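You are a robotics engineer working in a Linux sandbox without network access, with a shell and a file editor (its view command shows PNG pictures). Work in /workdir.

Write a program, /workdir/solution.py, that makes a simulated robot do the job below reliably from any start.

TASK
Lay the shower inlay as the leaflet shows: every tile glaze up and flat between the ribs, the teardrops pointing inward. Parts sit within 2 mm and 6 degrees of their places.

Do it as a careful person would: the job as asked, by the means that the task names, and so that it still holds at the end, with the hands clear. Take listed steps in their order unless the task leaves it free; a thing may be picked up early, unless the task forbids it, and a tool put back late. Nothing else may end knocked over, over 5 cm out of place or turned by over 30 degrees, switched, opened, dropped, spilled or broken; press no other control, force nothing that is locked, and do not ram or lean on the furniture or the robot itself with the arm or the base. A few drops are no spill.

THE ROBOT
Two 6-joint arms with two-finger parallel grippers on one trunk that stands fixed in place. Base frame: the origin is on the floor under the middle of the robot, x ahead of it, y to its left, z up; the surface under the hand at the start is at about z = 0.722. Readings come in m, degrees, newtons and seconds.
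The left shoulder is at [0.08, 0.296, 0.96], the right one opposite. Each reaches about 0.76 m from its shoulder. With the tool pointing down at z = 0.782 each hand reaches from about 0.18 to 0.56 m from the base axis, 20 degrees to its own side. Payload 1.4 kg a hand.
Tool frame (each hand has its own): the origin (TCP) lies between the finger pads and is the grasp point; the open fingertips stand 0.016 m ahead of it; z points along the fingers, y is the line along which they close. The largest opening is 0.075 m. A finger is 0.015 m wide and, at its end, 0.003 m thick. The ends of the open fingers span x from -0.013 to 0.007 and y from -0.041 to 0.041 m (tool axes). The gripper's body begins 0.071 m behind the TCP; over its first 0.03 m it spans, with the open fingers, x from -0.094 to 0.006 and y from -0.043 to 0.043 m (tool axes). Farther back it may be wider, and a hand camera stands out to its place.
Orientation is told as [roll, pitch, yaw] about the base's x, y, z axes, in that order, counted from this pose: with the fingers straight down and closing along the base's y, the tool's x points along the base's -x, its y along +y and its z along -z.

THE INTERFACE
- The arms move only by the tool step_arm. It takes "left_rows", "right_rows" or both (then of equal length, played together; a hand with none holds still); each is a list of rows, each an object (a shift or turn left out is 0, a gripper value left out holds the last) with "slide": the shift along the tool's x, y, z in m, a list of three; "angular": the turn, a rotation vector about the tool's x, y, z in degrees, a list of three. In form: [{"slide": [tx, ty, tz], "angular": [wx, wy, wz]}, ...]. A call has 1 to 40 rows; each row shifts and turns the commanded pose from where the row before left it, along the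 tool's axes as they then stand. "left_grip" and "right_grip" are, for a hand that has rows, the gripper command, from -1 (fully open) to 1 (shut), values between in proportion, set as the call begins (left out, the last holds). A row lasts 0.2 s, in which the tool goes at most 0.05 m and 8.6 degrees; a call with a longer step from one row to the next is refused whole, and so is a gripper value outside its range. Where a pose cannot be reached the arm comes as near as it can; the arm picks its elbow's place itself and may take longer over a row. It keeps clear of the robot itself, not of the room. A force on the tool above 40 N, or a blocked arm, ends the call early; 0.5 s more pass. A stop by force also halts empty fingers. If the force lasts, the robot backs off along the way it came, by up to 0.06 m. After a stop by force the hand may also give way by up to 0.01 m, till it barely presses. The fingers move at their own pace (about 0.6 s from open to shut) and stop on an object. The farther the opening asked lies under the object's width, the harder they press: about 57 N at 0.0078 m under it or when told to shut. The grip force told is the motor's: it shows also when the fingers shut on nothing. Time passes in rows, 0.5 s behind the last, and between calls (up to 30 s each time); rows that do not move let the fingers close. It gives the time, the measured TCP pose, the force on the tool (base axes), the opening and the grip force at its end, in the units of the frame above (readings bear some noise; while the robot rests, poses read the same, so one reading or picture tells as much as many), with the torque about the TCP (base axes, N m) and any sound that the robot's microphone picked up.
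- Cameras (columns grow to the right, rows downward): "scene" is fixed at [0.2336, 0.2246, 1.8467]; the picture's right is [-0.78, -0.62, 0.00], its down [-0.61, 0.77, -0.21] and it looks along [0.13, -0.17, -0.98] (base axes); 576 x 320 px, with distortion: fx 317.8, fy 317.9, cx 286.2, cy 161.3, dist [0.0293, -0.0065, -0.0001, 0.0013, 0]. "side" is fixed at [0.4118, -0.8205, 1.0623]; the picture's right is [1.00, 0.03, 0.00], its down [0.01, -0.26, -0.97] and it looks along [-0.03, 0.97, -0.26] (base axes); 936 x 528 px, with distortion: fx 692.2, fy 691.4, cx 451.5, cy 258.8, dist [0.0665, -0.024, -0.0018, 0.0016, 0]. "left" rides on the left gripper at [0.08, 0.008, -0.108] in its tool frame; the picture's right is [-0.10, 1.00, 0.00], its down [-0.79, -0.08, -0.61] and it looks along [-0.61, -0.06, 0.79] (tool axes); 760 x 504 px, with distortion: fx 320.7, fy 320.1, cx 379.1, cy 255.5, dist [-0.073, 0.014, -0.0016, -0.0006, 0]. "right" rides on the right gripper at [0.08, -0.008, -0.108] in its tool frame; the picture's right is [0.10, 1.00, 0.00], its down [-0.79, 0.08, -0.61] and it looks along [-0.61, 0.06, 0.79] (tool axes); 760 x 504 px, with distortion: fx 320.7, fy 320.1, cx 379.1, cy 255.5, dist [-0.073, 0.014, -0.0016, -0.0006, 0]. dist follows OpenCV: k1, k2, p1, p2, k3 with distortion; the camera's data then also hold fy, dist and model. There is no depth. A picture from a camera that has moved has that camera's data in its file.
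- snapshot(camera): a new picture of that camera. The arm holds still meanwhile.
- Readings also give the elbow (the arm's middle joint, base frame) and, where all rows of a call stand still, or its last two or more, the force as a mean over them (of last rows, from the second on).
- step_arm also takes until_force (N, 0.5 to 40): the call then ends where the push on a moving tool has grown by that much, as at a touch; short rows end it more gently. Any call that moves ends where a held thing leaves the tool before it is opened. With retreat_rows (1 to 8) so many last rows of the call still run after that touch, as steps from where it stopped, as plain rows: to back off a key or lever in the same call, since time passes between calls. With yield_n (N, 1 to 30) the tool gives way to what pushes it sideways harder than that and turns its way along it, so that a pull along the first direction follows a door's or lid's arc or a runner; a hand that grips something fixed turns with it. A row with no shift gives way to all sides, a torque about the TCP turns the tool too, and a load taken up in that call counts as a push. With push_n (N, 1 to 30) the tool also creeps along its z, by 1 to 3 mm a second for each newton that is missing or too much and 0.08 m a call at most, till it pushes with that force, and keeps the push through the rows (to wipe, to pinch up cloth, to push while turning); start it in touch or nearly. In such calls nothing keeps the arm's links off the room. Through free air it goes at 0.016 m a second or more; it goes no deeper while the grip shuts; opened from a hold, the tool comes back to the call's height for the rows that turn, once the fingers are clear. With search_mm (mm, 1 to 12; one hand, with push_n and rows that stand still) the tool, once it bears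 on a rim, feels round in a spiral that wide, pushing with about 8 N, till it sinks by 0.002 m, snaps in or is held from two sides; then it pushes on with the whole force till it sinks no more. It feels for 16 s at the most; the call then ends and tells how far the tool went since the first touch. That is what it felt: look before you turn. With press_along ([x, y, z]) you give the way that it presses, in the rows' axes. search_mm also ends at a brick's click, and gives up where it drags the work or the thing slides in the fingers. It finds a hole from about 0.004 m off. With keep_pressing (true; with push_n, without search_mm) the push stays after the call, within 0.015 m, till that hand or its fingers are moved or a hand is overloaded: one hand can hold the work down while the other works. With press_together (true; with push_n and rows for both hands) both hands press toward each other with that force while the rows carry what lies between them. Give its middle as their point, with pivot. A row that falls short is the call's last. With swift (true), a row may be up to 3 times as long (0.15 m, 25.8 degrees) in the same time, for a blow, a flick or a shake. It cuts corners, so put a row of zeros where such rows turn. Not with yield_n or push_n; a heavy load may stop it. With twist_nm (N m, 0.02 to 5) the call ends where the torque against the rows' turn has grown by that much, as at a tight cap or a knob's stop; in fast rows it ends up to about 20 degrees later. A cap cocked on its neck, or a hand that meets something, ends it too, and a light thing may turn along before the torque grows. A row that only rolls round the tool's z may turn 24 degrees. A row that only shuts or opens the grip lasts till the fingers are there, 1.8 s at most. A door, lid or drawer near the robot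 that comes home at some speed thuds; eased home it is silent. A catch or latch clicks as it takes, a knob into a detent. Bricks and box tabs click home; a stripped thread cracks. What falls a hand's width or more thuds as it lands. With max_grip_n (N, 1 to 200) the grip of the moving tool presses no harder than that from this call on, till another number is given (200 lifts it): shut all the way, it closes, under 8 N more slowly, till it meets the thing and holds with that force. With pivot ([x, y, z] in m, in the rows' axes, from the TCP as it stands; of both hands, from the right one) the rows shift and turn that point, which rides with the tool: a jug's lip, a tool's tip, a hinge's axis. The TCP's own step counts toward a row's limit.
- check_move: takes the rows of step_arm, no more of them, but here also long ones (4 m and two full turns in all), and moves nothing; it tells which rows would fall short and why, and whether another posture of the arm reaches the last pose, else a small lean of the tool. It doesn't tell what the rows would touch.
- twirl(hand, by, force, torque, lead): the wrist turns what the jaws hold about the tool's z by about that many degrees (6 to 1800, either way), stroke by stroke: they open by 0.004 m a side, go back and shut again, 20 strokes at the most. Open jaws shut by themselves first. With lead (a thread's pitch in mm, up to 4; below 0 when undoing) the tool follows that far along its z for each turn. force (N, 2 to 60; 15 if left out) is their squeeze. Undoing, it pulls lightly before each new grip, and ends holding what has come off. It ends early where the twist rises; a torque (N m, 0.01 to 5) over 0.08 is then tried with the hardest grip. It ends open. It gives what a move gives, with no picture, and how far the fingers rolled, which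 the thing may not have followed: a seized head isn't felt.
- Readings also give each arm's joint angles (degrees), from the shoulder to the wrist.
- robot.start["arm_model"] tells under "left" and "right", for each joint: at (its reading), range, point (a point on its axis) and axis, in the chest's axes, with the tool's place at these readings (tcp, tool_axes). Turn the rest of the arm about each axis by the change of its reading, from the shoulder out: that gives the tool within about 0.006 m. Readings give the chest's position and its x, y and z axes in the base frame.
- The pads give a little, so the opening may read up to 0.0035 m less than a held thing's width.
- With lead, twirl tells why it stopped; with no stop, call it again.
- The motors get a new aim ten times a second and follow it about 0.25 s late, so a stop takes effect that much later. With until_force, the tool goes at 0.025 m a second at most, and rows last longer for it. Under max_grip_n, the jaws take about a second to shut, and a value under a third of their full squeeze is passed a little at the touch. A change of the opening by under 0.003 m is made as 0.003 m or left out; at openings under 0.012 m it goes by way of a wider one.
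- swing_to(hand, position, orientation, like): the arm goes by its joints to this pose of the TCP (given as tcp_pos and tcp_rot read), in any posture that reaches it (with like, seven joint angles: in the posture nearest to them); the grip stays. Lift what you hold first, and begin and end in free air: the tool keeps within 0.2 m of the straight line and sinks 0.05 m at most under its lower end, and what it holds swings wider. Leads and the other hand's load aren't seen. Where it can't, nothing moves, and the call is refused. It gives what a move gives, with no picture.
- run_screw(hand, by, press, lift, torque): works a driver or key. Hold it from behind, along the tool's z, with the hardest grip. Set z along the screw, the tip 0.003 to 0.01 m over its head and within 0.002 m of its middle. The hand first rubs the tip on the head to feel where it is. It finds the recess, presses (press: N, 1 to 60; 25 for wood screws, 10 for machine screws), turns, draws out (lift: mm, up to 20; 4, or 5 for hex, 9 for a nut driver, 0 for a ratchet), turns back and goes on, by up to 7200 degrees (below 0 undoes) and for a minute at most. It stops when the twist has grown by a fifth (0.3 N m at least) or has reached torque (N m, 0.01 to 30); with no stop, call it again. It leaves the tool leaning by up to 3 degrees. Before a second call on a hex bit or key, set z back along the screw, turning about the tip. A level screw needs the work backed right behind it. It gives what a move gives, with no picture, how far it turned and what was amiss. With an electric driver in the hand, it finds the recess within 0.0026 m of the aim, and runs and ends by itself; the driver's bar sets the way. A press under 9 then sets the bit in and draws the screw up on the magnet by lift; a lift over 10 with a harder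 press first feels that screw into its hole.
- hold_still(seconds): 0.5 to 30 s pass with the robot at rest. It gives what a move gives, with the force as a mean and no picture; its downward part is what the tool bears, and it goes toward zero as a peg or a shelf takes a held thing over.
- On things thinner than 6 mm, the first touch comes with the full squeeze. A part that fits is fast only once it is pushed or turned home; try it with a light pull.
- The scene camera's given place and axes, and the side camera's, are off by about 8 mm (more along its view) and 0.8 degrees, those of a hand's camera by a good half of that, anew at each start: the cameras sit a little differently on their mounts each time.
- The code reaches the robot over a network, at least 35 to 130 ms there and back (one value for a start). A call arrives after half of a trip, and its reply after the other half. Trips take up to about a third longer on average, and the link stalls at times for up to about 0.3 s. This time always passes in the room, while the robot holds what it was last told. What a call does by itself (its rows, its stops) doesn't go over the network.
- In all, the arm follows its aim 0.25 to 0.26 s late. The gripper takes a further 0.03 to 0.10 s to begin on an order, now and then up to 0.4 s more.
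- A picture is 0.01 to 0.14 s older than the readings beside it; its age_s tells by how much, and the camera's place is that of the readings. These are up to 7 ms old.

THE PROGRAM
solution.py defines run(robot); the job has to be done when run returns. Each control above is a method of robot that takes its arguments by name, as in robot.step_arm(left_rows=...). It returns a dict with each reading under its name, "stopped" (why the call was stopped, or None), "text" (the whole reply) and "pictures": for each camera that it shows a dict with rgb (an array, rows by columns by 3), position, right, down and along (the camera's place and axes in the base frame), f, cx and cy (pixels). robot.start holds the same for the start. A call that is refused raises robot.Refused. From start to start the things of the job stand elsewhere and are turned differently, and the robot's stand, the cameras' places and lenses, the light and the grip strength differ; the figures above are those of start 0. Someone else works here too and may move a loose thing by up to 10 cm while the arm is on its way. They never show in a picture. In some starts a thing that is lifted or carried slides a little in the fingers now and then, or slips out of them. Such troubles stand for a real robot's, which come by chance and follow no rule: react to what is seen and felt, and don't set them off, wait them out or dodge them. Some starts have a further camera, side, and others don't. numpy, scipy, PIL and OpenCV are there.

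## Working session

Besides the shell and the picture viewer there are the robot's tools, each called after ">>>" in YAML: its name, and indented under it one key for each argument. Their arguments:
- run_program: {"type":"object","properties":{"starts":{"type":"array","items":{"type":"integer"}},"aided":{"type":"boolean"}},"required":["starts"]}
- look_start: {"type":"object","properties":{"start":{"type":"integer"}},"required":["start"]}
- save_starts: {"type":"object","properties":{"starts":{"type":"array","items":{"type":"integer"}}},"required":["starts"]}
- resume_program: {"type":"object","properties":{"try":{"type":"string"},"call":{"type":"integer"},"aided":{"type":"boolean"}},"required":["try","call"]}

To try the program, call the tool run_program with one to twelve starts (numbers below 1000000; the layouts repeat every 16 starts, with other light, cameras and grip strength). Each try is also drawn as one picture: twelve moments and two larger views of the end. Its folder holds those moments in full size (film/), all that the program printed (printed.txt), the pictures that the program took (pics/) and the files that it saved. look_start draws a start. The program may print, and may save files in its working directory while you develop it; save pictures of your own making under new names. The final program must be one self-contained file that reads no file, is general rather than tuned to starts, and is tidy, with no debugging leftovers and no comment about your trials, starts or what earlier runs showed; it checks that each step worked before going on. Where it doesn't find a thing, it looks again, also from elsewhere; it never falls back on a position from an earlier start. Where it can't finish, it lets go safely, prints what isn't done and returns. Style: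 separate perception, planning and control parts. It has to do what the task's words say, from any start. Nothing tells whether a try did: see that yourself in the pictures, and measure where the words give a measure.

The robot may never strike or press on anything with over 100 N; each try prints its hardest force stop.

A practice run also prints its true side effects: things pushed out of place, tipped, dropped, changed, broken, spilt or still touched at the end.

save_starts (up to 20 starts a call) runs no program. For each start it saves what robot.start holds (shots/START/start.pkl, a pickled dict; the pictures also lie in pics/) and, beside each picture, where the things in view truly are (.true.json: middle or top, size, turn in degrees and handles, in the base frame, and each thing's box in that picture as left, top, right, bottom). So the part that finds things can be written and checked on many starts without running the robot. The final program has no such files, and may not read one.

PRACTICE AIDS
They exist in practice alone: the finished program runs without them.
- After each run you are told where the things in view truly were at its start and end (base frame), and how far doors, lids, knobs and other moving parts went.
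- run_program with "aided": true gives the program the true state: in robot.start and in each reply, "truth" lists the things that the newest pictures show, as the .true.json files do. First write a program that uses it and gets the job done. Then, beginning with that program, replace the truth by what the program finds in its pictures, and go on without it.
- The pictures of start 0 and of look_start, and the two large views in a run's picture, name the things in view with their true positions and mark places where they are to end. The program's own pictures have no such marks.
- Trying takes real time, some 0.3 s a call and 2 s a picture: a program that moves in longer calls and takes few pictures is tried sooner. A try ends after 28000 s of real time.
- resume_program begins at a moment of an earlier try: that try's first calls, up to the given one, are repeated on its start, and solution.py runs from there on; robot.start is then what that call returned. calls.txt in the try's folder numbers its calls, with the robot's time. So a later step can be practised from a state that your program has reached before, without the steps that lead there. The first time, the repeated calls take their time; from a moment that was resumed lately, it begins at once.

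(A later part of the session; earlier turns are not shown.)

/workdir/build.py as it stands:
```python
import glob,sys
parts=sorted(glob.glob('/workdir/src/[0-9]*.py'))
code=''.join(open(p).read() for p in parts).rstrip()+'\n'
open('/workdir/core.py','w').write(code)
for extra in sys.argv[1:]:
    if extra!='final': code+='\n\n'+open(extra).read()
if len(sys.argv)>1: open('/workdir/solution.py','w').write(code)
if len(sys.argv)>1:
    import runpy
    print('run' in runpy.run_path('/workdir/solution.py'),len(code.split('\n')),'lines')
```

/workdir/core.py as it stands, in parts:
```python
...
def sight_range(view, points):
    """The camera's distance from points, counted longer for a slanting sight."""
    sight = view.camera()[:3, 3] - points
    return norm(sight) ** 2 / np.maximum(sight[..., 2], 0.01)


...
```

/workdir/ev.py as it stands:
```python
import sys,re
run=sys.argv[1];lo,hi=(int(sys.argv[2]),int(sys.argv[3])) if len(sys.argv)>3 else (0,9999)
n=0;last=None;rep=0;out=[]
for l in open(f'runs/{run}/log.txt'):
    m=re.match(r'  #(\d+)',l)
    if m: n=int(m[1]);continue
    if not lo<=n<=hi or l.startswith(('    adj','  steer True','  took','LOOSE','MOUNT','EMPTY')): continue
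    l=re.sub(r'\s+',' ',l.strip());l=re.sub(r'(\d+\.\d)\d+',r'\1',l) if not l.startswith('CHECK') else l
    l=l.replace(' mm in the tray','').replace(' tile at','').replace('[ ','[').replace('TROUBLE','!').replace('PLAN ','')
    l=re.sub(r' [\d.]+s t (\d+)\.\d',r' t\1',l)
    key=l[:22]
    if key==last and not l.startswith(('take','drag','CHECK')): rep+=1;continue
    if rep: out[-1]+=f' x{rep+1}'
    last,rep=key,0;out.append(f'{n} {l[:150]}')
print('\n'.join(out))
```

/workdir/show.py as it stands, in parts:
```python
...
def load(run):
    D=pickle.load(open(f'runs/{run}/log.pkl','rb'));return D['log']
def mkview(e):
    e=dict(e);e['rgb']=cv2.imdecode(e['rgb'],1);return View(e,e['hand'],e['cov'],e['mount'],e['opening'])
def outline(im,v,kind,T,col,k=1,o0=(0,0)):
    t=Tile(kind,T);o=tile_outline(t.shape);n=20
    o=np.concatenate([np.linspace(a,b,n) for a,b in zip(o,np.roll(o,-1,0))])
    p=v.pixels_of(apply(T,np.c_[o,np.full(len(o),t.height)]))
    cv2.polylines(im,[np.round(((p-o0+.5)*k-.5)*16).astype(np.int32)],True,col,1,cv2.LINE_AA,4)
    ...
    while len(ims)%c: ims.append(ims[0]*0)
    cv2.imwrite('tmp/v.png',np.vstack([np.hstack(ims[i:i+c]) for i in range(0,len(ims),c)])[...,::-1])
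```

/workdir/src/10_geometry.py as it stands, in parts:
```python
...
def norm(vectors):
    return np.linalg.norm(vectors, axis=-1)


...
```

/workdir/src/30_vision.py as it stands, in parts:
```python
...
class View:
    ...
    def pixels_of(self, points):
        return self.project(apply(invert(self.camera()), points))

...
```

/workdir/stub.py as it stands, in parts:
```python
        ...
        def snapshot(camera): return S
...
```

View /workdir/runs/035_start143/film.png

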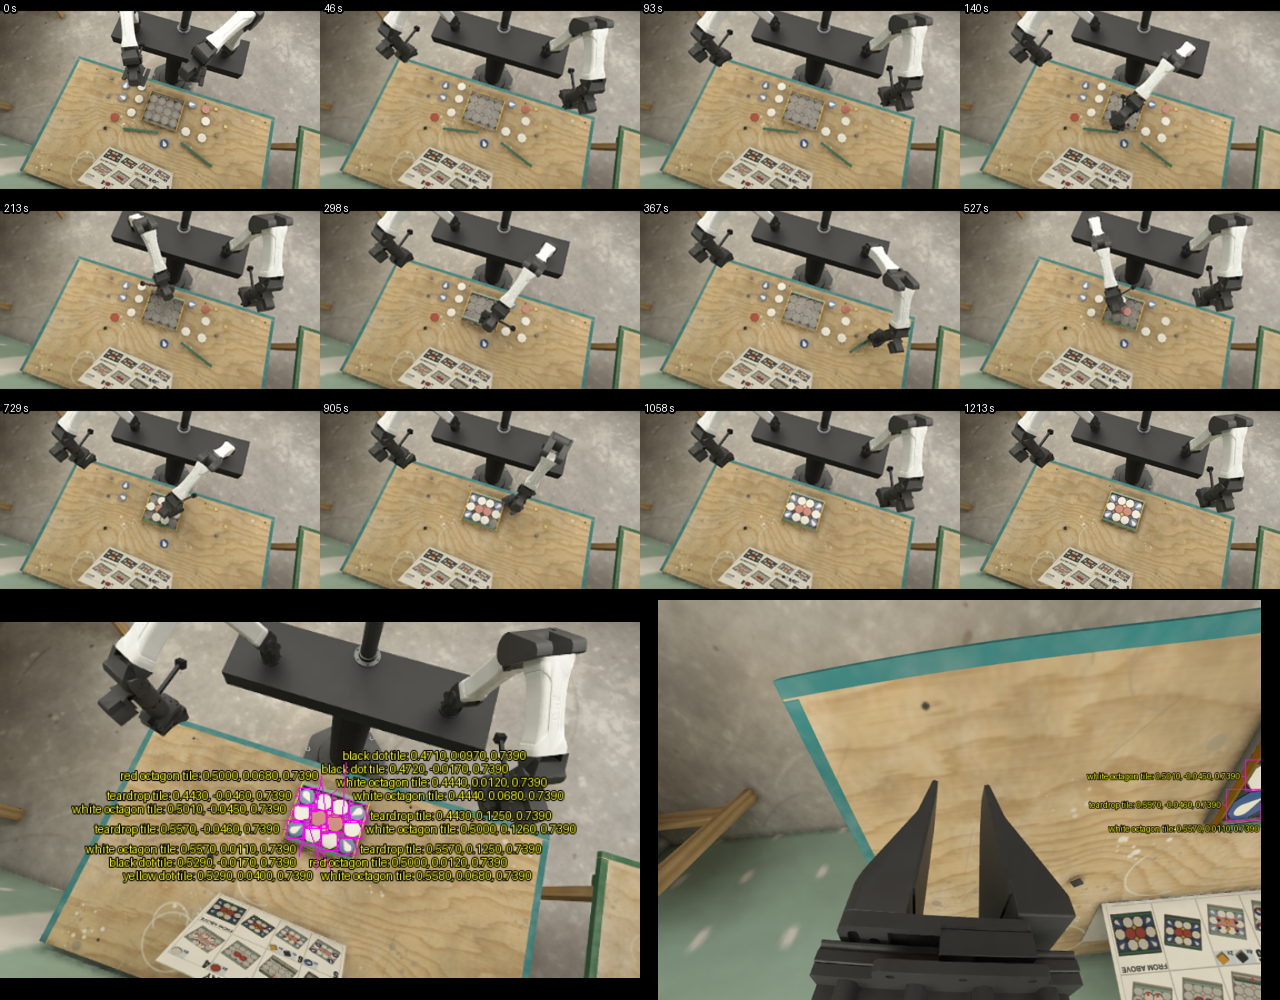

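View /workdir/runs/035_start171/film.png

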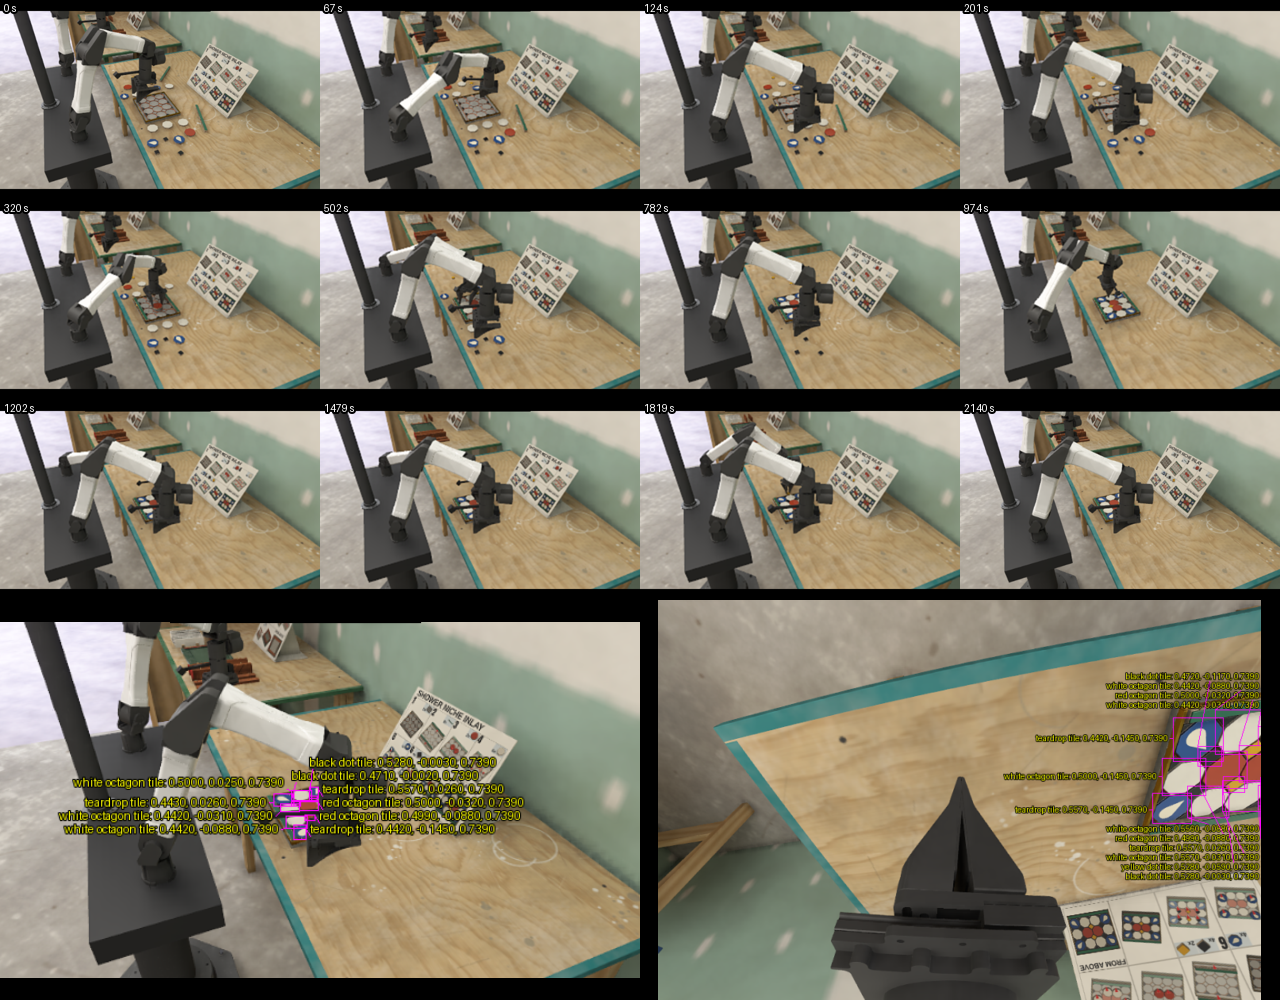

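```bash
cd /workdir && ls runs/*/log.pkl | wc -l; ls runs/*/log.pkl | tail -30 | tr '\n' ' '; grep -E "LOOSE black|^TRAY " runs/030_start127/log.txt runs/030_start79/log.txt runs/032_start15/log.txt; tail -5 runs/035_start143/calls.txt
```

```text
97
runs/029_start85/log.pkl runs/029_start91/log.pkl runs/029_start94/log.pkl runs/030_start112/log.pkl runs/030_start113/log.pkl runs/030_start114/log.pkl runs/030_start115/log.pkl runs/030_start116/log.pkl runs/030_start120/log.pkl runs/030_start121/log.pkl runs/031_start10/log.pkl runs/031_start12/log.pkl runs/031_start3/log.pkl runs/031_start4/log.pkl runs/032_start1/log.pkl runs/032_start102/log.pkl runs/032_start109/log.pkl runs/032_start127/log.pkl runs/032_start13/log.pkl runs/032_start15/log.pkl runs/032_start56/log.pkl runs/032_start6/log.pkl runs/032_start63/log.pkl runs/032_start70/log.pkl runs/032_start79/log.pkl runs/032_start8/log.pkl runs/033_start0/log.pkl runs/033_start10/log.pkl runs/033_start4/log.pkl runs/033_start9/log.pkl runs/030_start127/log.txt:LOOSE black 0.3682 -0.3537 1.9 0.34
runs/030_start127/log.txt:LOOSE black 0.5728 0.4114 64.3 0.28
runs/030_start127/log.txt:LOOSE black 0.497 -0.3332 -0.9 0.35
runs/030_start127/log.txt:LOOSE black 0.7046 -0.2826 24.9 0.4
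runs/030_start127/log.txt:TRAY 0.5013 0.0487 -4.01 missing set() looks 12
runs/030_start79/log.txt:LOOSE black 0.703 -0.2801 24.9 0.58
runs/030_start79/log.txt:LOOSE black 0.4975 -0.333 -0.9 0.31
runs/030_start79/log.txt:LOOSE black 0.369 -0.3526 92.4 0.3
runs/030_start79/log.txt:LOOSE black 0.5718 0.4126 63.9 0.41
runs/030_start79/log.txt:TRAY 0.5018 0.0498 -3.94 missing set() looks 11
runs/032_start15/log.txt:LOOSE black 0.7037 -0.2796 27.7 0.44
runs/032_start15/log.txt:LOOSE black 0.5721 0.4129 64.5 0.5
runs/032_start15/log.txt:LOOSE black 0.4962 -0.3321 0.7 0.36
runs/032_start15/log.txt:LOOSE black 0.3672 -0.3521 7.8 0.39
runs/032_start15/log.txt:TRAY 0.5012 0.0505 -4.02 missing set() looks 8
680 1176.6 s step_arm
681 1176.7 s snapshot
682 1183.7 s step_arm
683 1183.8 s snapshot
684 1212.9 s step_arm
```

```bash
cd /workdir && cp solution.py final_034.py && python ev.py 030_start79 | grep -A8 -E "black.*\[70" | cut -c1-170| head -24; cat stub.py; python build.py dev_common.py
```

```text
283 drag black right 8.9 [702.7 -279.8 722. ] [25.6 -0. 0. ] spot [5.4 -1.1 11.3] att [-103.0 -0. 30. ] way [-60.6 -35. ] None t1137
287 take black right 4.1 [654.1 -312.2 722. ] [24.3 -0. 0. ] grasp [-0. 40. 0.] [0.5 0. 5. ] 33.8 [421.8 229.7] t1161
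294 STRAY black [-91.7 173.2 -12.3] [93.8 0. -0. ] 1.0 loose 295
295 take black left 0.9 [422.2 228.9 722.0] [89.9 0. -0. ] grasp [180. -15. 0.] [6.2 -0. 5. ] 33.8 black (28, 57) t1210
307 CHECK black (28, 57) 14 filled 305 3 seated +0.03/0.48 +0.10/1.05 +0.33/1.71 [0.89 0.5 0.95] [-1.44 1.4 0.72]
309 INSPECT [15]
311 CHECK black (28, -57) 15 filled 310 2 seated +0.02/0.69 +0.17/1.22 [0.6 0.96] [-0.01 -0.33]
311 END cpu 120 looks 312
from show import *
def state(run,n):
    """World, hands and planner as they were at look n of a logged try."""
    L=load(run);S=pickle.load(open('shots/%d/start.pkl'%(int(run.split('start')[1])%16),'rb'))
    class R:
        start=S
        def hold_still(seconds): return S
        def snapshot(camera): return S
    H=[Hand(R,s) for s in ('left','right')];W=World()
    for h in H:
        for e in L[:n+1]:
            if e['side']==h.side:
                h.mount=e['mount'];h.calibration.moved(e['reading']);v=type('V',(),{})();v.hand=e['hand']
                f=h.calibration.uncertainty();v.covariance=np.linalg.inv(np.linalg.inv(f)+np.diag(1/spread(.2,.2,.5,.5)**2));h.calibration.learn(v)
    e=L[n];W.tray=Body(TRAY_MODEL,e['tray']);W.loose=[Tile(k,T,fallen=f) for k,T,s,f in e['loose']];W.handled=e['dropped']
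    for s,f in zip(W.slots,e['filled']):
        if f: W.expect(s);s.state='seated'
    h=H[e['side']=='right']
    if e['load']:
        k,T,s,f=e['load'];h.load=Tile(k,T,fallen=f);h.grip=invert(e['hand'])@T
    return L,W,H,h,Planner(W,H)
True 2787 lines
```

>>> run_program:
  starts: [143,159,171]

```text
start 143: the program ran to its end; ended at 1301 s after 745 calls; force stops 0; side effects: none; picture: runs/036_start143/film.png
truly, at the start (base frame, m): teardrop tile middle [0.413, -0.258, 0.727], turned 180.0 degrees; white octagon tile middle [0.578, -0.155, 0.727], turned -91.0 degrees; white octagon tile middle [0.479, 0.32, 0.727], turned -174.0 degrees; teardrop tile middle [0.399, 0.208, 0.727], turned 98.0 degrees; white octagon tile middle [0.388, -0.151, 0.727], turned 17.0 degrees; red octagon tile middle [0.64, -0.246, 0.727], turned -169.0 degrees; red octagon tile middle [0.403, 0.301, 0.727], turned -92.0 degrees; white octagon tile middle [0.475, -0.138, 0.727], turned -72.0 degrees; teardrop tile middle [0.696, 0.11, 0.727], turned -144.0 degrees; white octagon tile middle [0.583, 0.217, 0.727], turned -122.0 degrees; white octagon tile middle [0.589, 0.323, 0.727], turned -97.0 degrees; teardrop tile middle [0.498, -0.246, 0.727], turned -103.0 degrees; black dot tile middle [0.521, -0.342, 0.727], turned -87.0 degrees; yellow dot tile middle [0.381, 0.364, 0.727], turned 104.0 degrees; black dot tile middle [0.395, -0.37, 0.727], turned -83.0 degrees; black dot tile middle [0.545, 0.407, 0.727], turned -23.0 degrees
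truly, at the end (base frame, m): teardrop tile middle [0.557, -0.046, 0.739], turned 135.0 degrees; white octagon tile middle [0.557, 0.011, 0.739], turned -90.0 degrees; white octagon tile middle [0.443, 0.068, 0.739], turned 180.0 degrees; teardrop tile middle [0.443, 0.125, 0.739], turned -45.0 degrees; white octagon tile middle [0.443, 0.012, 0.739], turned 0.0 degrees; red octagon tile middle [0.5, 0.011, 0.739], turned -136.0 degrees; red octagon tile middle [0.5, 0.068, 0.739], turned -136.0 degrees; white octagon tile middle [0.5, -0.046, 0.739], turned -45.0 degrees; teardrop tile middle [0.557, 0.125, 0.739], turned -135.0 degrees; white octagon tile middle [0.5, 0.124, 0.739], turned -135.0 degrees; white octagon tile middle [0.557, 0.068, 0.739], turned -90.0 degrees; teardrop tile middle [0.442, -0.046, 0.739], turned 45.0 degrees; black dot tile middle [0.529, -0.017, 0.739], turned -45.0 degrees; yellow dot tile middle [0.528, 0.039, 0.739], turned 134.0 degrees; black dot tile middle [0.471, -0.018, 0.739], turned -45.0 degrees; black dot tile middle [0.471, 0.097, 0.739], turned -46.0 degrees
The inlay is laid.

start 159: the program ran to its end; ended at 1111 s after 667 calls; force stops 0; side effects: none; picture: runs/036_start159/film.png
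truly, at the start (base frame, m): teardrop tile middle [0.413, -0.258, 0.727], turned 180.0 degrees; white octagon tile middle [0.578, -0.155, 0.727], turned -91.0 degrees; white octagon tile middle [0.479, 0.32, 0.727], turned -174.0 degrees; teardrop tile middle [0.399, 0.208, 0.727], turned 98.0 degrees; white octagon tile middle [0.388, -0.151, 0.727], turned 17.0 degrees; red octagon tile middle [0.64, -0.246, 0.727], turned -169.0 degrees; red octagon tile middle [0.403, 0.301, 0.727], turned -92.0 degrees; white octagon tile middle [0.475, -0.138, 0.727], turned -72.0 degrees; teardrop tile middle [0.696, 0.11, 0.727], turned -144.0 degrees; white octagon tile middle [0.583, 0.217, 0.727], turned -122.0 degrees; white octagon tile middle [0.589, 0.323, 0.727], turned -97.0 degrees; teardrop tile middle [0.498, -0.246, 0.727], turned -103.0 degrees; black dot tile middle [0.521, -0.342, 0.727], turned -87.0 degrees; yellow dot tile middle [0.381, 0.364, 0.727], turned 104.0 degrees; black dot tile middle [0.395, -0.37, 0.727], turned -83.0 degrees; black dot tile middle [0.545, 0.407, 0.727], turned -23.0 degrees
truly, at the end (base frame, m): teardrop tile middle [0.557, -0.045, 0.739], turned 135.0 degrees; white octagon tile middle [0.558, 0.012, 0.739], turned -90.0 degrees; white octagon tile middle [0.443, 0.069, 0.739], turned -179.0 degrees; teardrop tile middle [0.443, 0.125, 0.739], turned -45.0 degrees; white octagon tile middle [0.444, 0.012, 0.739], turned 0.0 degrees; red octagon tile middle [0.501, 0.011, 0.739], turned -135.0 degrees; red octagon tile middle [0.5, 0.068, 0.739], turned -91.0 degrees; white octagon tile middle [0.5, -0.046, 0.739], turned -46.0 degrees; teardrop tile middle [0.557, 0.126, 0.739], turned -135.0 degrees; white octagon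 tile middle [0.5, 0.126, 0.739], turned -135.0 degrees; white octagon tile middle [0.557, 0.068, 0.739], turned -91.0 degrees; teardrop tile middle [0.443, -0.046, 0.739], turned 45.0 degrees; black dot tile middle [0.529, -0.017, 0.739], turned -45.0 degrees; yellow dot tile middle [0.529, 0.04, 0.739], turned 134.0 degrees; black dot tile middle [0.472, -0.016, 0.739], turned -45.0 degrees; black dot tile middle [0.471, 0.097, 0.739], turned -45.0 degrees
Not done: black tile at (28, 57) mm in the tray (empty).

start 171: the program ran to its end; ended at 1179 s after 754 calls; force stops 0; side effects: none; picture: runs/036_start171/film.png
truly, at the start (base frame, m): teardrop tile middle [0.377, -0.33, 0.727], turned 156.0 degrees; white octagon tile middle [0.586, -0.246, 0.727], turned -134.0 degrees; white octagon tile middle [0.51, 0.223, 0.727], turned -85.0 degrees; teardrop tile middle [0.359, 0.12, 0.727], turned 87.0 degrees; white octagon tile middle [0.416, -0.228, 0.727], turned 162.0 degrees; red octagon tile middle [0.582, -0.33, 0.727], turned -90.0 degrees; red octagon tile middle [0.41, 0.219, 0.727], turned -97.0 degrees; white octagon tile middle [0.499, -0.231, 0.727], turned -74.0 degrees; teardrop tile middle [0.583, 0.136, 0.727], turned 167.0 degrees; white octagon tile middle [0.438, 0.115, 0.727], turned -99.0 degrees; white octagon tile middle [0.672, 0.125, 0.727], turned -126.0 degrees; teardrop tile middle [0.507, -0.356, 0.727], turned -82.0 degrees; black dot tile middle [0.447, -0.329, 0.727], turned -81.0 degrees; yellow dot tile middle [0.573, 0.206, 0.727], turned 128.0 degrees; black dot tile middle [0.375, -0.392, 0.727], turned -88.0 degrees; black dot tile middle [0.605, 0.298, 0.727], turned 106.0 degrees
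truly, at the end (base frame, m): teardrop tile middle [0.557, -0.148, 0.739], turned 135.0 degrees; white octagon tile middle [0.499, -0.148, 0.739], turned -136.0 degrees; white octagon tile middle [0.444, -0.034, 0.739], turned -91.0 degrees; teardrop tile middle [0.443, -0.147, 0.739], turned 44.0 degrees; white octagon tile middle [0.558, -0.092, 0.739], turned 179.0 degrees; red octagon tile middle [0.5, -0.091, 0.739], turned -91.0 degrees; red octagon tile middle [0.501, -0.034, 0.739], turned -90.0 degrees; white octagon tile middle [0.443, -0.09, 0.739], turned -90.0 degrees; teardrop tile middle [0.558, 0.023, 0.739], turned -135.0 degrees; white octagon tile middle [0.501, 0.023, 0.739], turned -134.0 degrees; white octagon tile middle [0.558, -0.034, 0.739], turned -134.0 degrees; teardrop tile middle [0.444, 0.024, 0.739], turned -47.0 degrees; black dot tile middle [0.473, -0.005, 0.739], turned -48.0 degrees; yellow dot tile middle [0.529, -0.063, 0.739], turned 134.0 degrees; black dot tile middle [0.471, -0.118, 0.739], turned -45.0 degrees; black dot tile middle [0.529, -0.005, 0.739], turned 44.0 degrees
The inlay is laid.
```

```bash
cd /workdir && for s in 143 159; do echo == $s; python ev.py 036_start$s | tail -22 | cut -c1-175; done; grep "NO PLAN" runs/036_start159/log.txt | head -3; echo == 171;  python ev.py 036_start171 | grep -v -E "seated" | cut -c1-160 | tail -42
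```

```text
== 143
194 take blue left 4.2 [674.1 150.2 722. ] [-147.2 -0. 0. ] grasp [135. 40. 0.] [-0.3 0.3 5. ] 67.0 [420.8 229.2] t864
200 take blue left 1.2 [421.1 228.3 722. ] [-134.9 -0. 0. ] grasp [90. 20. 0.] [-0. -1.3 5. ] 67.0 blue (57, 86) t894
208 CHECK blue (57, 86) 10 filled 208 1 seated +0.72/1.66 [0.99] [0.34]
208 take black right 0.4 [367.9 -352.6 722. ] [3.7 -0. 0. ] grasp [90. -15. 0.] [-0. -6.2 5. ] 33.8 black (-28, -57) t810
221 CHECK black (-28, -57) 17 filled 219 3 seated -0.03/0.37 +0.05/0.98 +0.25/1.65 [0.74 0.66 0.65] [0.05 0.25 -0.1 ]
221 take yellow left 0.6 [503.7 458.2 722. ] [3.0 -0. 0. ] grasp [-90. -15. 0.] [0. 6.2 5. ] 33.8 yellow (-28, 0) t926
230 CHECK yellow (-28, 0) 19 filled 229 2 seated +0.02/0.80 +0.28/1.76 [1. 1.] [0.51 0.48]
230 take black right 0.9 [498.2 -332.5 722. ] [-0.7 -0. 0. ] grasp [90. -15. 0.] [-0. -6.2 5. ] 33.8 black (28, -57) t983
241 CHECK black (28, -57) 15 filled 240 2 seated -0.02/0.26 +0.15/0.82 [0.74 0.78] [0.16 0.27]
241 take black left 1.0 [571.8 413.5 722. ] [63.1 -0. 0. ] grasp [-90. 10. 0.] [0. 2.5 5. ] 33.8 black (-28, 57) t1028
252 CHECK black (-28, 57) 16 filled 252 1 seated +0.15/0.76 [0.97] [-0.6]
252 take yellow left 1.4 [404.3 382.5 722. ] [9.9 -0. 0. ] grasp [-90. 20. 0.] [0. 1.3 5. ] 33.8 yellow (28, 0) t1108
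259 CHECK yellow (28, 0) 18 filled 259 1 seated +0.40/1.29 [1.] [-0.44]
259 drag black right 5.7 [398.8 -66.9 722. ] [-0.3 -0. 0. ] spot [-5.5 0.8 10.7 ] att [-70.0 -10. -15. ] way [25.9 -15. ] None t1078
260 ! the tile is not where it was
260 drag black right 8.4 [704.1 -279.9 722. ] [25.5 -0. 0. ] spot [5.9 -0.0 11.3] att [-73.0 20. 30. ] way [-77.9 -45. ] None t1149
264 take black right 4.1 [640.9 -323.7 722. ] [26.1 -0. 0. ] grasp [-0. 40. 0.] [0.5 0. 5. ] 33.8 [420.8 229.2] t1175
271 take black left 0.9 [420.1 228.2 722. ] [0.7 -0. 0. ] grasp [-90. -15. 0.] [0. 6.2 5. ] 33.8 black (28, 57) t1145
281 CHECK black (28, 57) 14 filled 279 3 seated -0.03/0.54 +0.08/1.35 +0.15/2.03 [0.82 0.87 0.69] [-0.21 0.15 -0.21]
283 INSPECT [17]
286 CHECK black (-28, -57) 17 filled 284 3 seated +0.12/0.53 +0.05/1.33 +0.07/2.05 [0.81 0.73 0.96] [-0.16 -0.31 0.21]
286 END cpu 102 looks 287
== 159
260 CHECK black (28, -57) 15 filled 259 2 seated +0.02/0.80 +0.19/1.54 [0.68 0.7 ] [0.14 -0.15]
260 NO ['black (28, 57)', 'black (28, -57)', 'black (-28, 57)', 'black (-28, -57)', 'yellow (28, 0)', 'yellow (-28, 0)'] [('black', array([0.4 , -0.0])), 
260 ! no tile can be had
260 NO ['black (28, 57)', 'black (28, -57)', 'black (-28, 57)', 'black (-28, -57)', 'yellow (28, 0)', 'yellow (-28, 0)'] [('black', array([0.4 , -0.0])), 
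260 ! no tile can be had
260 NO ['black (28, 57)', 'black (28, -57)', 'black (-28, 57)', 'black (-28, -57)', 'yellow (28, 0)', 'yellow (-28, 0)'] [('black', array([0.4 , -0.0])), 
260 ! no tile can be had
260 NO ['black (28, 57)', 'black (28, -57)', 'black (-28, 57)', 'black (-28, -57)', 'yellow (28, 0)', 'yellow (-28, 0)'] [('black', array([0.4 , -0.0])), 
260 ! no tile can be had
260 NO ['black (28, 57)', 'black (28, -57)', 'black (-28, 57)', 'black (-28, -57)', 'yellow (28, 0)', 'yellow (-28, 0)'] [('black', array([0.4 , -0.0])), 
260 ! no tile can be had
260 NO ['black (28, 57)', 'black (28, -57)', 'black (-28, 57)', 'black (-28, -57)', 'yellow (28, 0)', 'yellow (-28, 0)'] [('black', array([0.4 , -0.0])), 
260 ! no tile can be had
260 NO ['black (28, 57)', 'black (28, -57)', 'black (-28, 57)', 'black (-28, -57)', 'yellow (28, 0)', 'yellow (-28, 0)'] [('black', array([0.4 , -0.0])), 
260 ! no tile can be had
260 NO ['black (28, 57)', 'black (28, -57)', 'black (-28, 57)', 'black (-28, -57)', 'yellow (28, 0)', 'yellow (-28, 0)'] [('black', array([0.4 , -0.0])), 
260 ! no tile can be had
260 NO ['black (28, 57)', 'black (28, -57)', 'black (-28, 57)', 'black (-28, -57)', 'yellow (28, 0)', 'yellow (-28, 0)'] [('black', array([0.4 , -0.0])), 
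260 ! no tile can be had
260 NO ['black (28, 57)', 'black (28, -57)', 'black (-28, 57)', 'black (-28, -57)', 'yellow (28, 0)', 'yellow (-28, 0)'] [('black', array([0.4 , -0.0])), 
260 ! no tile can be had
260 END cpu 116 looks 261
NO PLAN ['black tile at (28, 57) mm in the tray', 'black tile at (28, -57) mm in the tray', 'black tile at (-28, 57) mm in the tray', 'black tile at (-28, -57) mm in the tray', 'yellow tile at (28, 0) mm in the tray', 'yellow tile at (-28, 0) mm in the tray'] [('black', array([ 0.4 , -0.06])), ('black', array([ 0.7 , -0.28]))] 1.6s
NO PLAN ['black tile at (28, 57) mm in the tray', 'black tile at (28, -57) mm in the tray', 'black tile at (-28, 57) mm in the tray', 'black tile at (-28, -57) mm in the tray', 'yellow tile at (28, 0) mm in the tray', 'yellow tile at (-28, 0) mm in the tray'] [('black', array([ 0.4 , -0.06])), ('black', array([ 0.7 , -0.28]))] 1.6s
NO PLAN ['black tile at (28, 57) mm in the tray', 'black tile at (28, -57) mm in the tray', 'black tile at (-28, 57) mm in the tray', 'black tile at (-28, -57) mm in the tray', 'yellow tile at (28, 0) mm in the tray', 'yellow tile at (-28, 0) mm in the tray'] [('black', array([ 0.4 , -0.06])), ('black', array([ 0.7 , -0.28]))] 1.6s
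== 171
10 TRAY 0.4 -0.0 -1.0 missing set() looks 11
10 take green right 6.4 [684.9 -255.9 722. ] [71.9 -0. 0. ] grasp [-0. 20. -15.] [-91.7 -0.5 7.5] 27.2 green (94, 0) t133
21 steer False z 3.5 err [4.0 0.3 1.1] [0.0 4.2 1.1]
21 ! the tile did not come to its place
27 steer False z 3.5 err [3.9 0.4 0.5] [0.6 3.0 1.3]
27 ! the tile did not come to its place
33 steer False z 3.5 err [3.9 0.3 0.9] [0.2 3.0 1.4]
33 ! the tile did not come to its place
36 take green left 4.5 [715.9 282.8 722. ] [47.7 -0. 0. ] grasp [-0. 35. -8.] [-74.9 -0.1 8.5] 27.2 [533.2 384.8] t130
43 take green left 0.7 [533.1 385.3 722. ] [90.0 -0. 0. ] grasp [180. -5. 0.] [51.3 -0. 9.5] 27.2 green (-94, 0) t271
55 take green right 3.8 [654.6 -339.8 722. ] [44.3 -0. 0. ] grasp [-0. 10. -8.] [-78.2 -0.1 8.5] 27.2 green (94, 0) t241
72 steer False z 4.0 err [0.7 -1.1 0.5] [0.6 1.8 0.6]
72 ! the tile did not come to its place
78 steer False z 4.0 err [1.2 1.1 3.8] [-0.2 0.1 -0.1]
78 ! the tile did not come to its place
89 steer False z 4.0 err [1.4 0.7 4.2 ] [-0.0 -0.1 0.0]
89 ! the tile did not come to its place
92 take green right 3.4 [626.7 -361.1 722. ] [44.6 -0. 0. ] grasp [-0. 10. -8.] [-63.2 -0.1 8.5] 27.2 green (94, 0) t419
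103 take red right 0.5 [571.4 -334.3 722. ] [-1.4 -0. 0. ] grasp [90. -5. 0.] [-0. -5. 5.] 67.0 red (0, -28) t454
117 take red left 1.2 [408.4 215.5 722. ] [-7.1 -0. 0. ] grasp [-45. 20. 0.] [-0.9 0.9 5. ] 67.0 red (0, 28) t325
125 take white right 0.5 [490.3 -234.3 722. ] [15.1 -0. 0. ] grasp [-0. -5. 0.] [-5. 0. 5.] 67.0 white (-57, -28) t501
134 take white left 0.5 [432.2 112.7 722. ] [-9.6 -0. 0. ] grasp [-90. -10. 0.] [0. 5.6 5. ] 67.0 white (0, 86) t532
144 steer False z 7.0 err [-0.1 0.4 2.8] [-0.4 -0.4 1.3]
144 ! the tile did not come to its place
153 take white right 0.5 [576.5 -249.8 722. ] [0.3 -0. 0. ] grasp [-90. -15. 0.] [0. 6.2 5. ] 67.0 white (0, -86) t567
161 take white left 0.6 [509.0 218.0 722. ] [4.2 -0. 0. ] grasp [45. -0. 0.] [-3.1 -3.1 5. ] 67.0 white (-57, 28) t619
173 take white right 0.8 [406.6 -230.1 722. ] [26.4 -0. 0. ] grasp [90. -10. 0.] [-0. -5.6 5. ] 67.0 white (57, -28) t650
185 take white left 4.5 [667.8 116.5 722. ] [7.5 -0. 0. ] grasp [-45. 40. 0.] [0.3 -0.3 5. ] 67.0 [443.2 114.8] t687
192 take white right 1.5 [442.5 116.2 722. ] [-0.1 -0. 0. ] grasp [45. 20. 0.] [-0.9 -0.9 5. ] 67.0 white (57, 28) t738
208 take blue right 0.6 [496.9 -358.7 722. ] [-82.8 -0. 0. ] grasp [-0. -5. 0.] [-5. 0. 5.] 67.0 blue (-57, 86) t809
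217 take blue right 0.7 [363.8 -332.3 722. ] [154.8 -0. 0. ] grasp [180. 10. 0.] [2.5 -0. 5. ] 67.0 blue (57, -86) t839
227 take blue right 1.0 [352.3 119.1 722. ] [87.8 -0. 0. ] grasp [-0. 10. 0.] [-2.5 0. 5. ] 67.0 blue (-57, -86) t868
237 take blue left 2.3 [577.4 130.3 722. ] [166.6 -0. 0. ] grasp [135. 25. 0.] [0.6 -0.6 5. ] 67.0 blue (57, 86) t771
245 take black right 0.4 [365.0 -393.1 722. ] [1.9 -0. 0. ] grasp [-90. -10. 0.] [0. 5.6 5. ] 33.8 black (-28, -57) t904
255 take black right 0.5 [435.8 -331.4 722. ] [9.1 -0. 0. ] grasp [90. -10. 0.] [-0. -5.6 5. ] 33.8 black (-28, 57) t967
264 take black right 0.6 [463.1 -442.1 722. ] [13.0 -0. 0. ] grasp [-90. -0. 0.] [0. 4.3 5. ] 33.8 black (28, -57) t1009
278 take yellow left 1.4 [481.8 325.3 722. ] [9.3 -0. 0. ] grasp [-90. 20. 0.] [0. 1.3 5. ] 33.8 yellow (-28, 0) t936
287 take black left 1.7 [604.8 290.5 722. ] [15.0 -0. 0. ] grasp [-0. 20. 0.] [-1.3 0. 5. ] 33.8 black (28, 57) t1088
297 take yellow left 3.7 [568.9 202.5 722. ] [37.3 -0. 0. ] grasp [-90. 30. 0.] [0. 0.4 5. ] 33.8 yellow (28, 0) t1132
306 INSPECT []
306 END cpu 81 looks 307
```

```bash
cd /workdir && ls runs/036*/log.pkl; cat > st_ph.py <<'E'
from show import *
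ims=[]
for run in ('036_start143','036_start159'):
    L=load(run);hits=[]
    for n,e in enumerate(L):
        for k,T,s,f in e['loose']:
            if k=='black' and norm(T[:2,3]-(.4,-.065))<.02: hits.append((n,s,T))
    print(run,hits[0][0],hits[-1][0],[(n,round(s,2)) for n,s,T in hits if s>0][:40])
    good=[h for h in hits if h[1]>0];pick=[hits[0]]+[good[int(i)] for i in np.linspace(1,len(good)-1,5)]
    for n,s,T in pick:
        v=mkview(L[n]);p=v.pixels_of(T[:3,3][None])[0]
        im=cv2.getRectSubPix(v.rgb,(64,64),tuple(map(float,p)));im=cv2.resize(im,None,fx=4,fy=4,interpolation=cv2.INTER_CUBIC)
        outline(im,v,'black',T,(255,0,255),4,p-31.5);cv2.putText(im,f'{n} {s:.2f} r{sight_range(v,T[:3,3]):.2f}',(4,18),0,.6,(255,255,0),2);ims.append(im)
cv2.imwrite('tmp/v.png',np.vstack([np.hstack(ims[i:i+6]) for i in (0,6)])[...,::-1])
E
python st_ph.py
```

```text
runs/036_start143/log.pkl
runs/036_start159/log.pkl
runs/036_start171/log.pkl
036_start143 177 259 [(177, np.float64(0.81)), (178, np.float64(0.49)), (179, np.float64(0.49)), (180, np.float64(0.49)), (181, np.float64(0.49)), (182, np.float64(0.49)), (183, np.float64(0.49)), (184, np.float64(0.49)), (185, np.float64(0.49)), (186, np.float64(0.49)), (187, np.float64(0.49)), (188, np.float64(0.49)), (189, np.float64(0.49)), (190, np.float64(0.49)), (191, np.float64(0.49)), (192, np.float64(0.49)), (193, np.float64(0.49)), (194, np.float64(0.49)), (195, np.float64(0.49)), (196, np.float64(0.49)), (197, np.float64(0.49)), (198, np.float64(0.49)), (199, np.float64(0.49)), (200, np.float64(0.49)), (212, np.float64(0.01)), (213, np.float64(0.0)), (216, np.float64(0.0)), (217, np.float64(0.01)), (218, np.float64(0.0)), (219, np.float64(0.01)), (221, np.float64(0.07)), (222, np.float64(0.07)), (223, np.float64(0.07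)), (224, np.float64(0.07)), (225, np.float64(0.07)), (226, np.float64(0.07)), (227, np.float64(0.07)), (228, np.float64(0.07)), (229, np.float64(0.07)), (230, np.float64(0.07))]
036_start159 171 260 [(171, np.float64(0.93)), (172, np.float64(0.5)), (173, np.float64(0.5)), (174, np.float64(0.5)), (175, np.float64(0.5)), (176, np.float64(0.5)), (177, np.float64(0.5)), (178, np.float64(0.5)), (179, np.float64(0.5)), (180, np.float64(0.5)), (181, np.float64(0.5)), (182, np.float64(0.5)), (183, np.float64(0.5)), (184, np.float64(0.5)), (185, np.float64(0.5)), (186, np.float64(0.5)), (187, np.float64(0.5)), (188, np.float64(0.5)), (189, np.float64(0.5)), (190, np.float64(0.5)), (191, np.float64(0.5)), (192, np.float64(0.5)), (193, np.float64(0.5)), (194, np.float64(0.5)), (195, np.float64(0.5)), (196, np.float64(0.5)), (197, np.float64(0.5)), (198, np.float64(0.5)), (199, np.float64(0.5)), (200, np.float64(0.5)), (201, np.float64(0.5)), (202, np.float64(0.5)), (203, np.float64(0.5)), (204, np.float64(0.5)), (205, np.float64(0.5)), (206, np.float64(0.5)), (207, np.float64(0.5)), (208, np.float64(0.5)), (209, np.float64(0.5)), (210, np.float64(0.5))]
```

View /workdir/tmp/v.png

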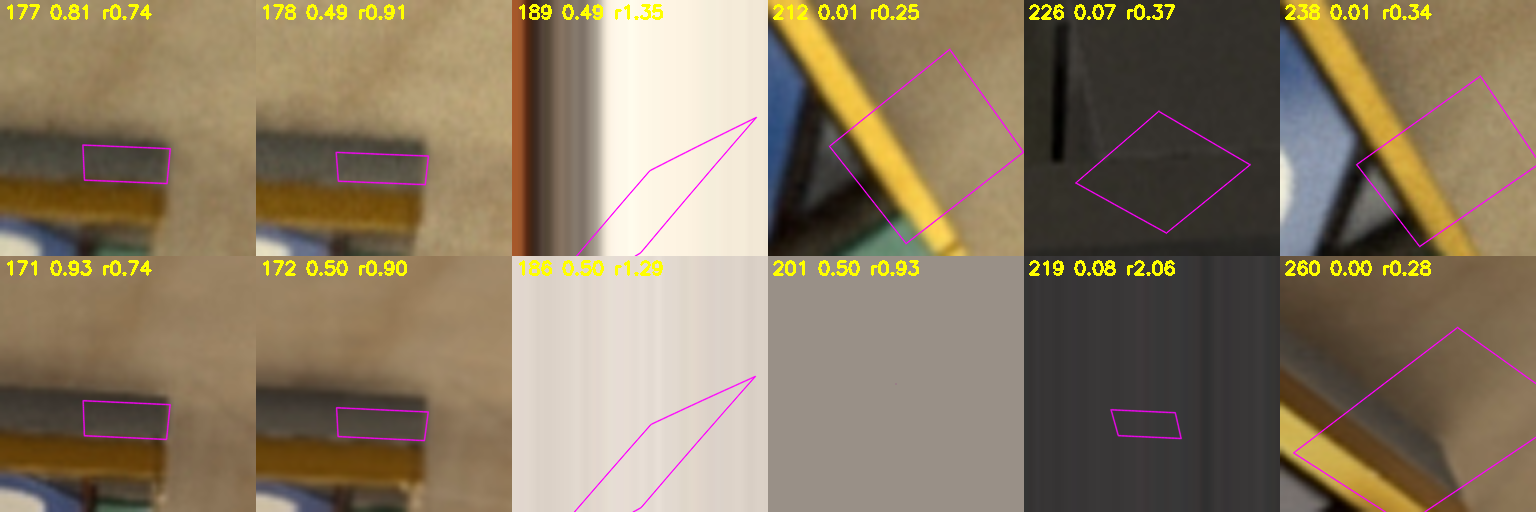

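```bash
cd /workdir && python - <<'E'
L=[l.split() for l in open('runs/035_start171/calls.txt') if l[0].isdigit()]
s='';last=0
for n,t,_,c in [l[:4] for l in L]:
    t=float(t)
    if t>880:
        if t-last>150: s+=f'\n[{n} {t:.0f}] ';last=t
        s+={'step_arm':'m','snapshot':'.','hold_still':'W'}[c]
print(s)
E
grep -n "TRAY_OUTLINE" src/*.py; grep -n "def gap_between" -A12 src/10_geometry.py
```

```text
[526 882] m.m.mmm.m.m.mm.m.m.m.m.m.m.m.mm.m.m.mmm.m.m.mmmm.m.mmm.m.m.mm.m.m.m.m.m.m.m.m.m.m.m.mWm.m.m.mm.m.
[623 1041] m.mm.m.m.mm.m.m.m.m.m.m.m.m.m.m.mWm.m.m.m.m.m.m.m.m.m.m.mWm.m.m.m.m.m.m.m.m.m.m.mWm.m.mm.mm.m.m.m.mm.m.m.m.m.m.m.m.m.m.m.mWm.m.m.m.m.m.m.m.m.m.
[766 1192] m.mWm.m.m.m.m.m.m.m.m.m.m.mWm.m.m.m.mm.mm.m.m.mm.m.m.m.m.m.m.m.m.m.m.mWm.m.m.m.m.m.m.m.m.m.m.mWm.m.m.m.m.m.m.m.m.m.m.mWm.m.mm.mm.m.m.m
[900 1347] m.m.m.m.m.m.m.m.m.m.m.mWm.m.m.m.m.m.m.m.m.m.m.mWm.m.m.m.m.m.m.m.m.m.m.mWm.m.mm.mm.m.m.mm.m.m.m.m.m.m.m.m.m.m.mWm.m.m.m.m.m.m.m.m.m.m.mWm.
[1037 1498] m.m.m.m.m.m.m.m.m.m.mWm.m.mm.mm.m.m.mm.m.m.m.m.m.m.m.m.m.m.mWm.m.m.m.m.m.m.m.m.m.m.mWm.m.m.m.m.m.m.m.m.m.m.mWm.m.mm.mm.m.m.mm.m.m.m.m.
[1171 1648] m.m.m.m.m.m.mWm.m.m.m.m.m.m.m.m.m.m.mWm.m.m.m.m.m.m.m.m.m.m.mWm.m.mm.mm.m.m.mm.m.m.m.m.m.m.m.m.m.m.mWm.m.m.m.m.m.m.m.m.m.m.mWm.m.m.m.m.
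[1306 1798] m.m.m.m.m.m.mWm.m.mm.mm.m.m.mm.m.m.m.m.m.m.m.m.m.m.mWm.m.m.m.m.m.m.m.m.m.m.mWm.m.m.m.m.m.m.m.m.m.m.mWm.m.mm.mm.m.m.mm.m.m.m.m.m.
[1434 1950] m.m.m.m.m.mWm.m.m.m.m.m.m.m.m.m.m.mWm.m.m.m.m.m.m.m.m.m.m.mWm.m.mm.mm.m.m.mm.m.m.mm.m.mm.mmm.m.m.m.m.mmmm.
[1540 2102] m.m.m.m.m.m.m
src/20_models.py:121:    return Model(solids + [Solid(prism(TRAY_OUTLINE, -BOARD, 0), "board", False)])
src/20_models.py:125:TRAY_OUTLINE = rectangle(-1, 1, -1, 1) * OUTER
src/45_world.py:332:        parts = [(TRAY_OUTLINE, RIDGE)] + [(outline, RIM) for outline in BARS + TRIANGLES]
97:def gap_between(one, other):
98-    """How far apart two outlines are, roughly; below zero they overlap."""
99-    gaps = []
100-    for first, second in ((one, other), (other, one)):
101-        normals = outward_normals(first)
102-        gaps.append(((second @ normals.T).min(0) - (first * normals).sum(1)).max())
103-    return max(gaps)
104-
105-
106-def raised(where, height):
107-    return shift(z=height) @ where
108-
109-
```

```bash
cd /workdir && sed -n 650,690p runs/035_start171/calls.txt | tr '\n' ';' | sed 's/ s / /g'; cat > solution.py <<'E'
import pickle
def run(robot):
    print(robot.start['text'][:900])
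    r=robot.snapshot(camera='left')
    pickle.dump((robot.start,r),open('state.pkl','wb'))
E
```

```text
650 1070.9 snapshot;651 1072.5 step_arm;652 1072.6 snapshot;653 1074.2 step_arm;654 1074.3 snapshot;655 1077.0 step_arm;656 1079.2 hold_still;657 1082.4 step_arm;658 1082.5 snapshot;659 1084.5 step_arm;660 1084.6 snapshot;661 1085.9 step_arm;662 1086.0 snapshot;663 1087.4 step_arm;664 1087.5 snapshot;665 1088.8 step_arm;666 1088.9 snapshot;667 1090.2 step_arm;668 1090.4 snapshot;669 1091.7 step_arm;670 1091.8 snapshot;671 1093.2 step_arm;672 1093.4 snapshot;673 1094.7 step_arm;674 1094.8 snapshot;675 1096.2 step_arm;676 1096.3 snapshot;677 1097.7 step_arm;678 1097.8 snapshot;679 1100.5 step_arm;680 1102.6 hold_still;681 1105.7 step_arm;682 1105.8 snapshot;683 1107.5 step_arm;684 1107.7 snapshot;685 1109.0 step_arm;686 1109.2 snapshot;687 1110.5 step_arm;688 1110.6 snapshot;689 1111.9 step_arm;690 1112.0 snapshot;
```

>>> resume_program:
  try: "035_start171"
  call: 677

```text
start 171: the program ran to its end; ended at 1098 s after 1 calls; force stops 0; side effects: wj yellow1 is still touched; picture: runs/037_start171/film.png
truly, at the start (base frame, m): teardrop tile middle [0.377, -0.33, 0.727], turned 156.0 degrees; white octagon tile middle [0.586, -0.246, 0.727], turned -134.0 degrees; white octagon tile middle [0.51, 0.223, 0.727], turned -85.0 degrees; teardrop tile middle [0.359, 0.12, 0.727], turned 87.0 degrees; white octagon tile middle [0.416, -0.228, 0.727], turned 162.0 degrees; red octagon tile middle [0.582, -0.33, 0.727], turned -90.0 degrees; red octagon tile middle [0.41, 0.219, 0.727], turned -97.0 degrees; white octagon tile middle [0.499, -0.231, 0.727], turned -74.0 degrees; teardrop tile middle [0.583, 0.136, 0.727], turned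 167.0 degrees; white octagon tile middle [0.438, 0.115, 0.727], turned -99.0 degrees; white octagon tile middle [0.672, 0.125, 0.727], turned -126.0 degrees; teardrop tile middle [0.507, -0.356, 0.727], turned -82.0 degrees; black dot tile middle [0.447, -0.329, 0.727], turned -81.0 degrees; yellow dot tile middle [0.573, 0.206, 0.727], turned 128.0 degrees; black dot tile middle [0.375, -0.392, 0.727], turned -88.0 degrees; black dot tile middle [0.605, 0.298, 0.727], turned 106.0 degrees
truly, at the end (base frame, m): teardrop tile middle [0.557, -0.145, 0.739], turned 135.0 degrees; white octagon tile middle [0.5, -0.145, 0.739], turned -135.0 degrees; white octagon tile middle [0.442, -0.031, 0.739], turned -90.0 degrees; teardrop tile middle [0.442, -0.145, 0.739], turned 45.0 degrees; white octagon tile middle [0.557, -0.089, 0.739], turned 180.0 degrees; red octagon tile middle [0.499, -0.088, 0.739], turned -90.0 degrees; red octagon tile middle [0.5, -0.032, 0.739], turned -90.0 degrees; white octagon tile middle [0.442, -0.088, 0.739], turned -90.0 degrees; teardrop tile middle [0.557, 0.026, 0.739], turned -134.0 degrees; white octagon tile middle [0.5, 0.025, 0.739], turned -135.0 degrees; white octagon tile middle [0.557, -0.031, 0.739], turned -136.0 degrees; teardrop tile middle [0.443, 0.026, 0.739], turned -45.0 degrees; black dot tile middle [0.471, -0.002, 0.739], turned -45.0 degrees; yellow dot tile middle [0.523, -0.057, 0.756], turned 135.0 degrees; black dot tile middle [0.472, -0.117, 0.739], turned -45.0 degrees; black dot tile middle [0.528, -0.003, 0.739], turned 46.0 degrees
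t: 1097.7
left_tcp_pos: [0.5216, -0.0558, 0.7758]
left_tcp_rot: [-1.1, -23.3, -46.3]
left_force: [0.9, -1.0, -1.6]
left_torque: [0.01, -0.04, -0.02]
left_gripper_width: 0.0196
left_finger_force: 16.4
left_joint angles: [36.9, 77.2, 0.0, 27.6, 52.4, 85.3, -8.7]
left_elbow: [0.282, 0.133, 1.019]
right_tcp_pos: [0.3442, -0.4478, 0.9146]
right_tcp_rot: [-1.9, -3.0, -14.0]
right_force: [0.5, 0.2, 0.1]
right_torque: [-0.02, 0.04, -0.02]
right_gripper_width: 0.0
right_finger_force: 8.3
right_joint angles: [-25.3, 18.3, 0.0, 97.8, 60.6, 91.3, -11.2]
right_elbow: [0.1529, -0.3441, 1.2109]
left joints allow a turn about the tool's z of: [110.0, -130.0]
chest position: [-0.0, -0.0001, 0.96]
chest axes: [[1.0, 0.0, 0.0], [0.0, 1.0, 0.0], [0.0, 0.0, 1.0]]
```

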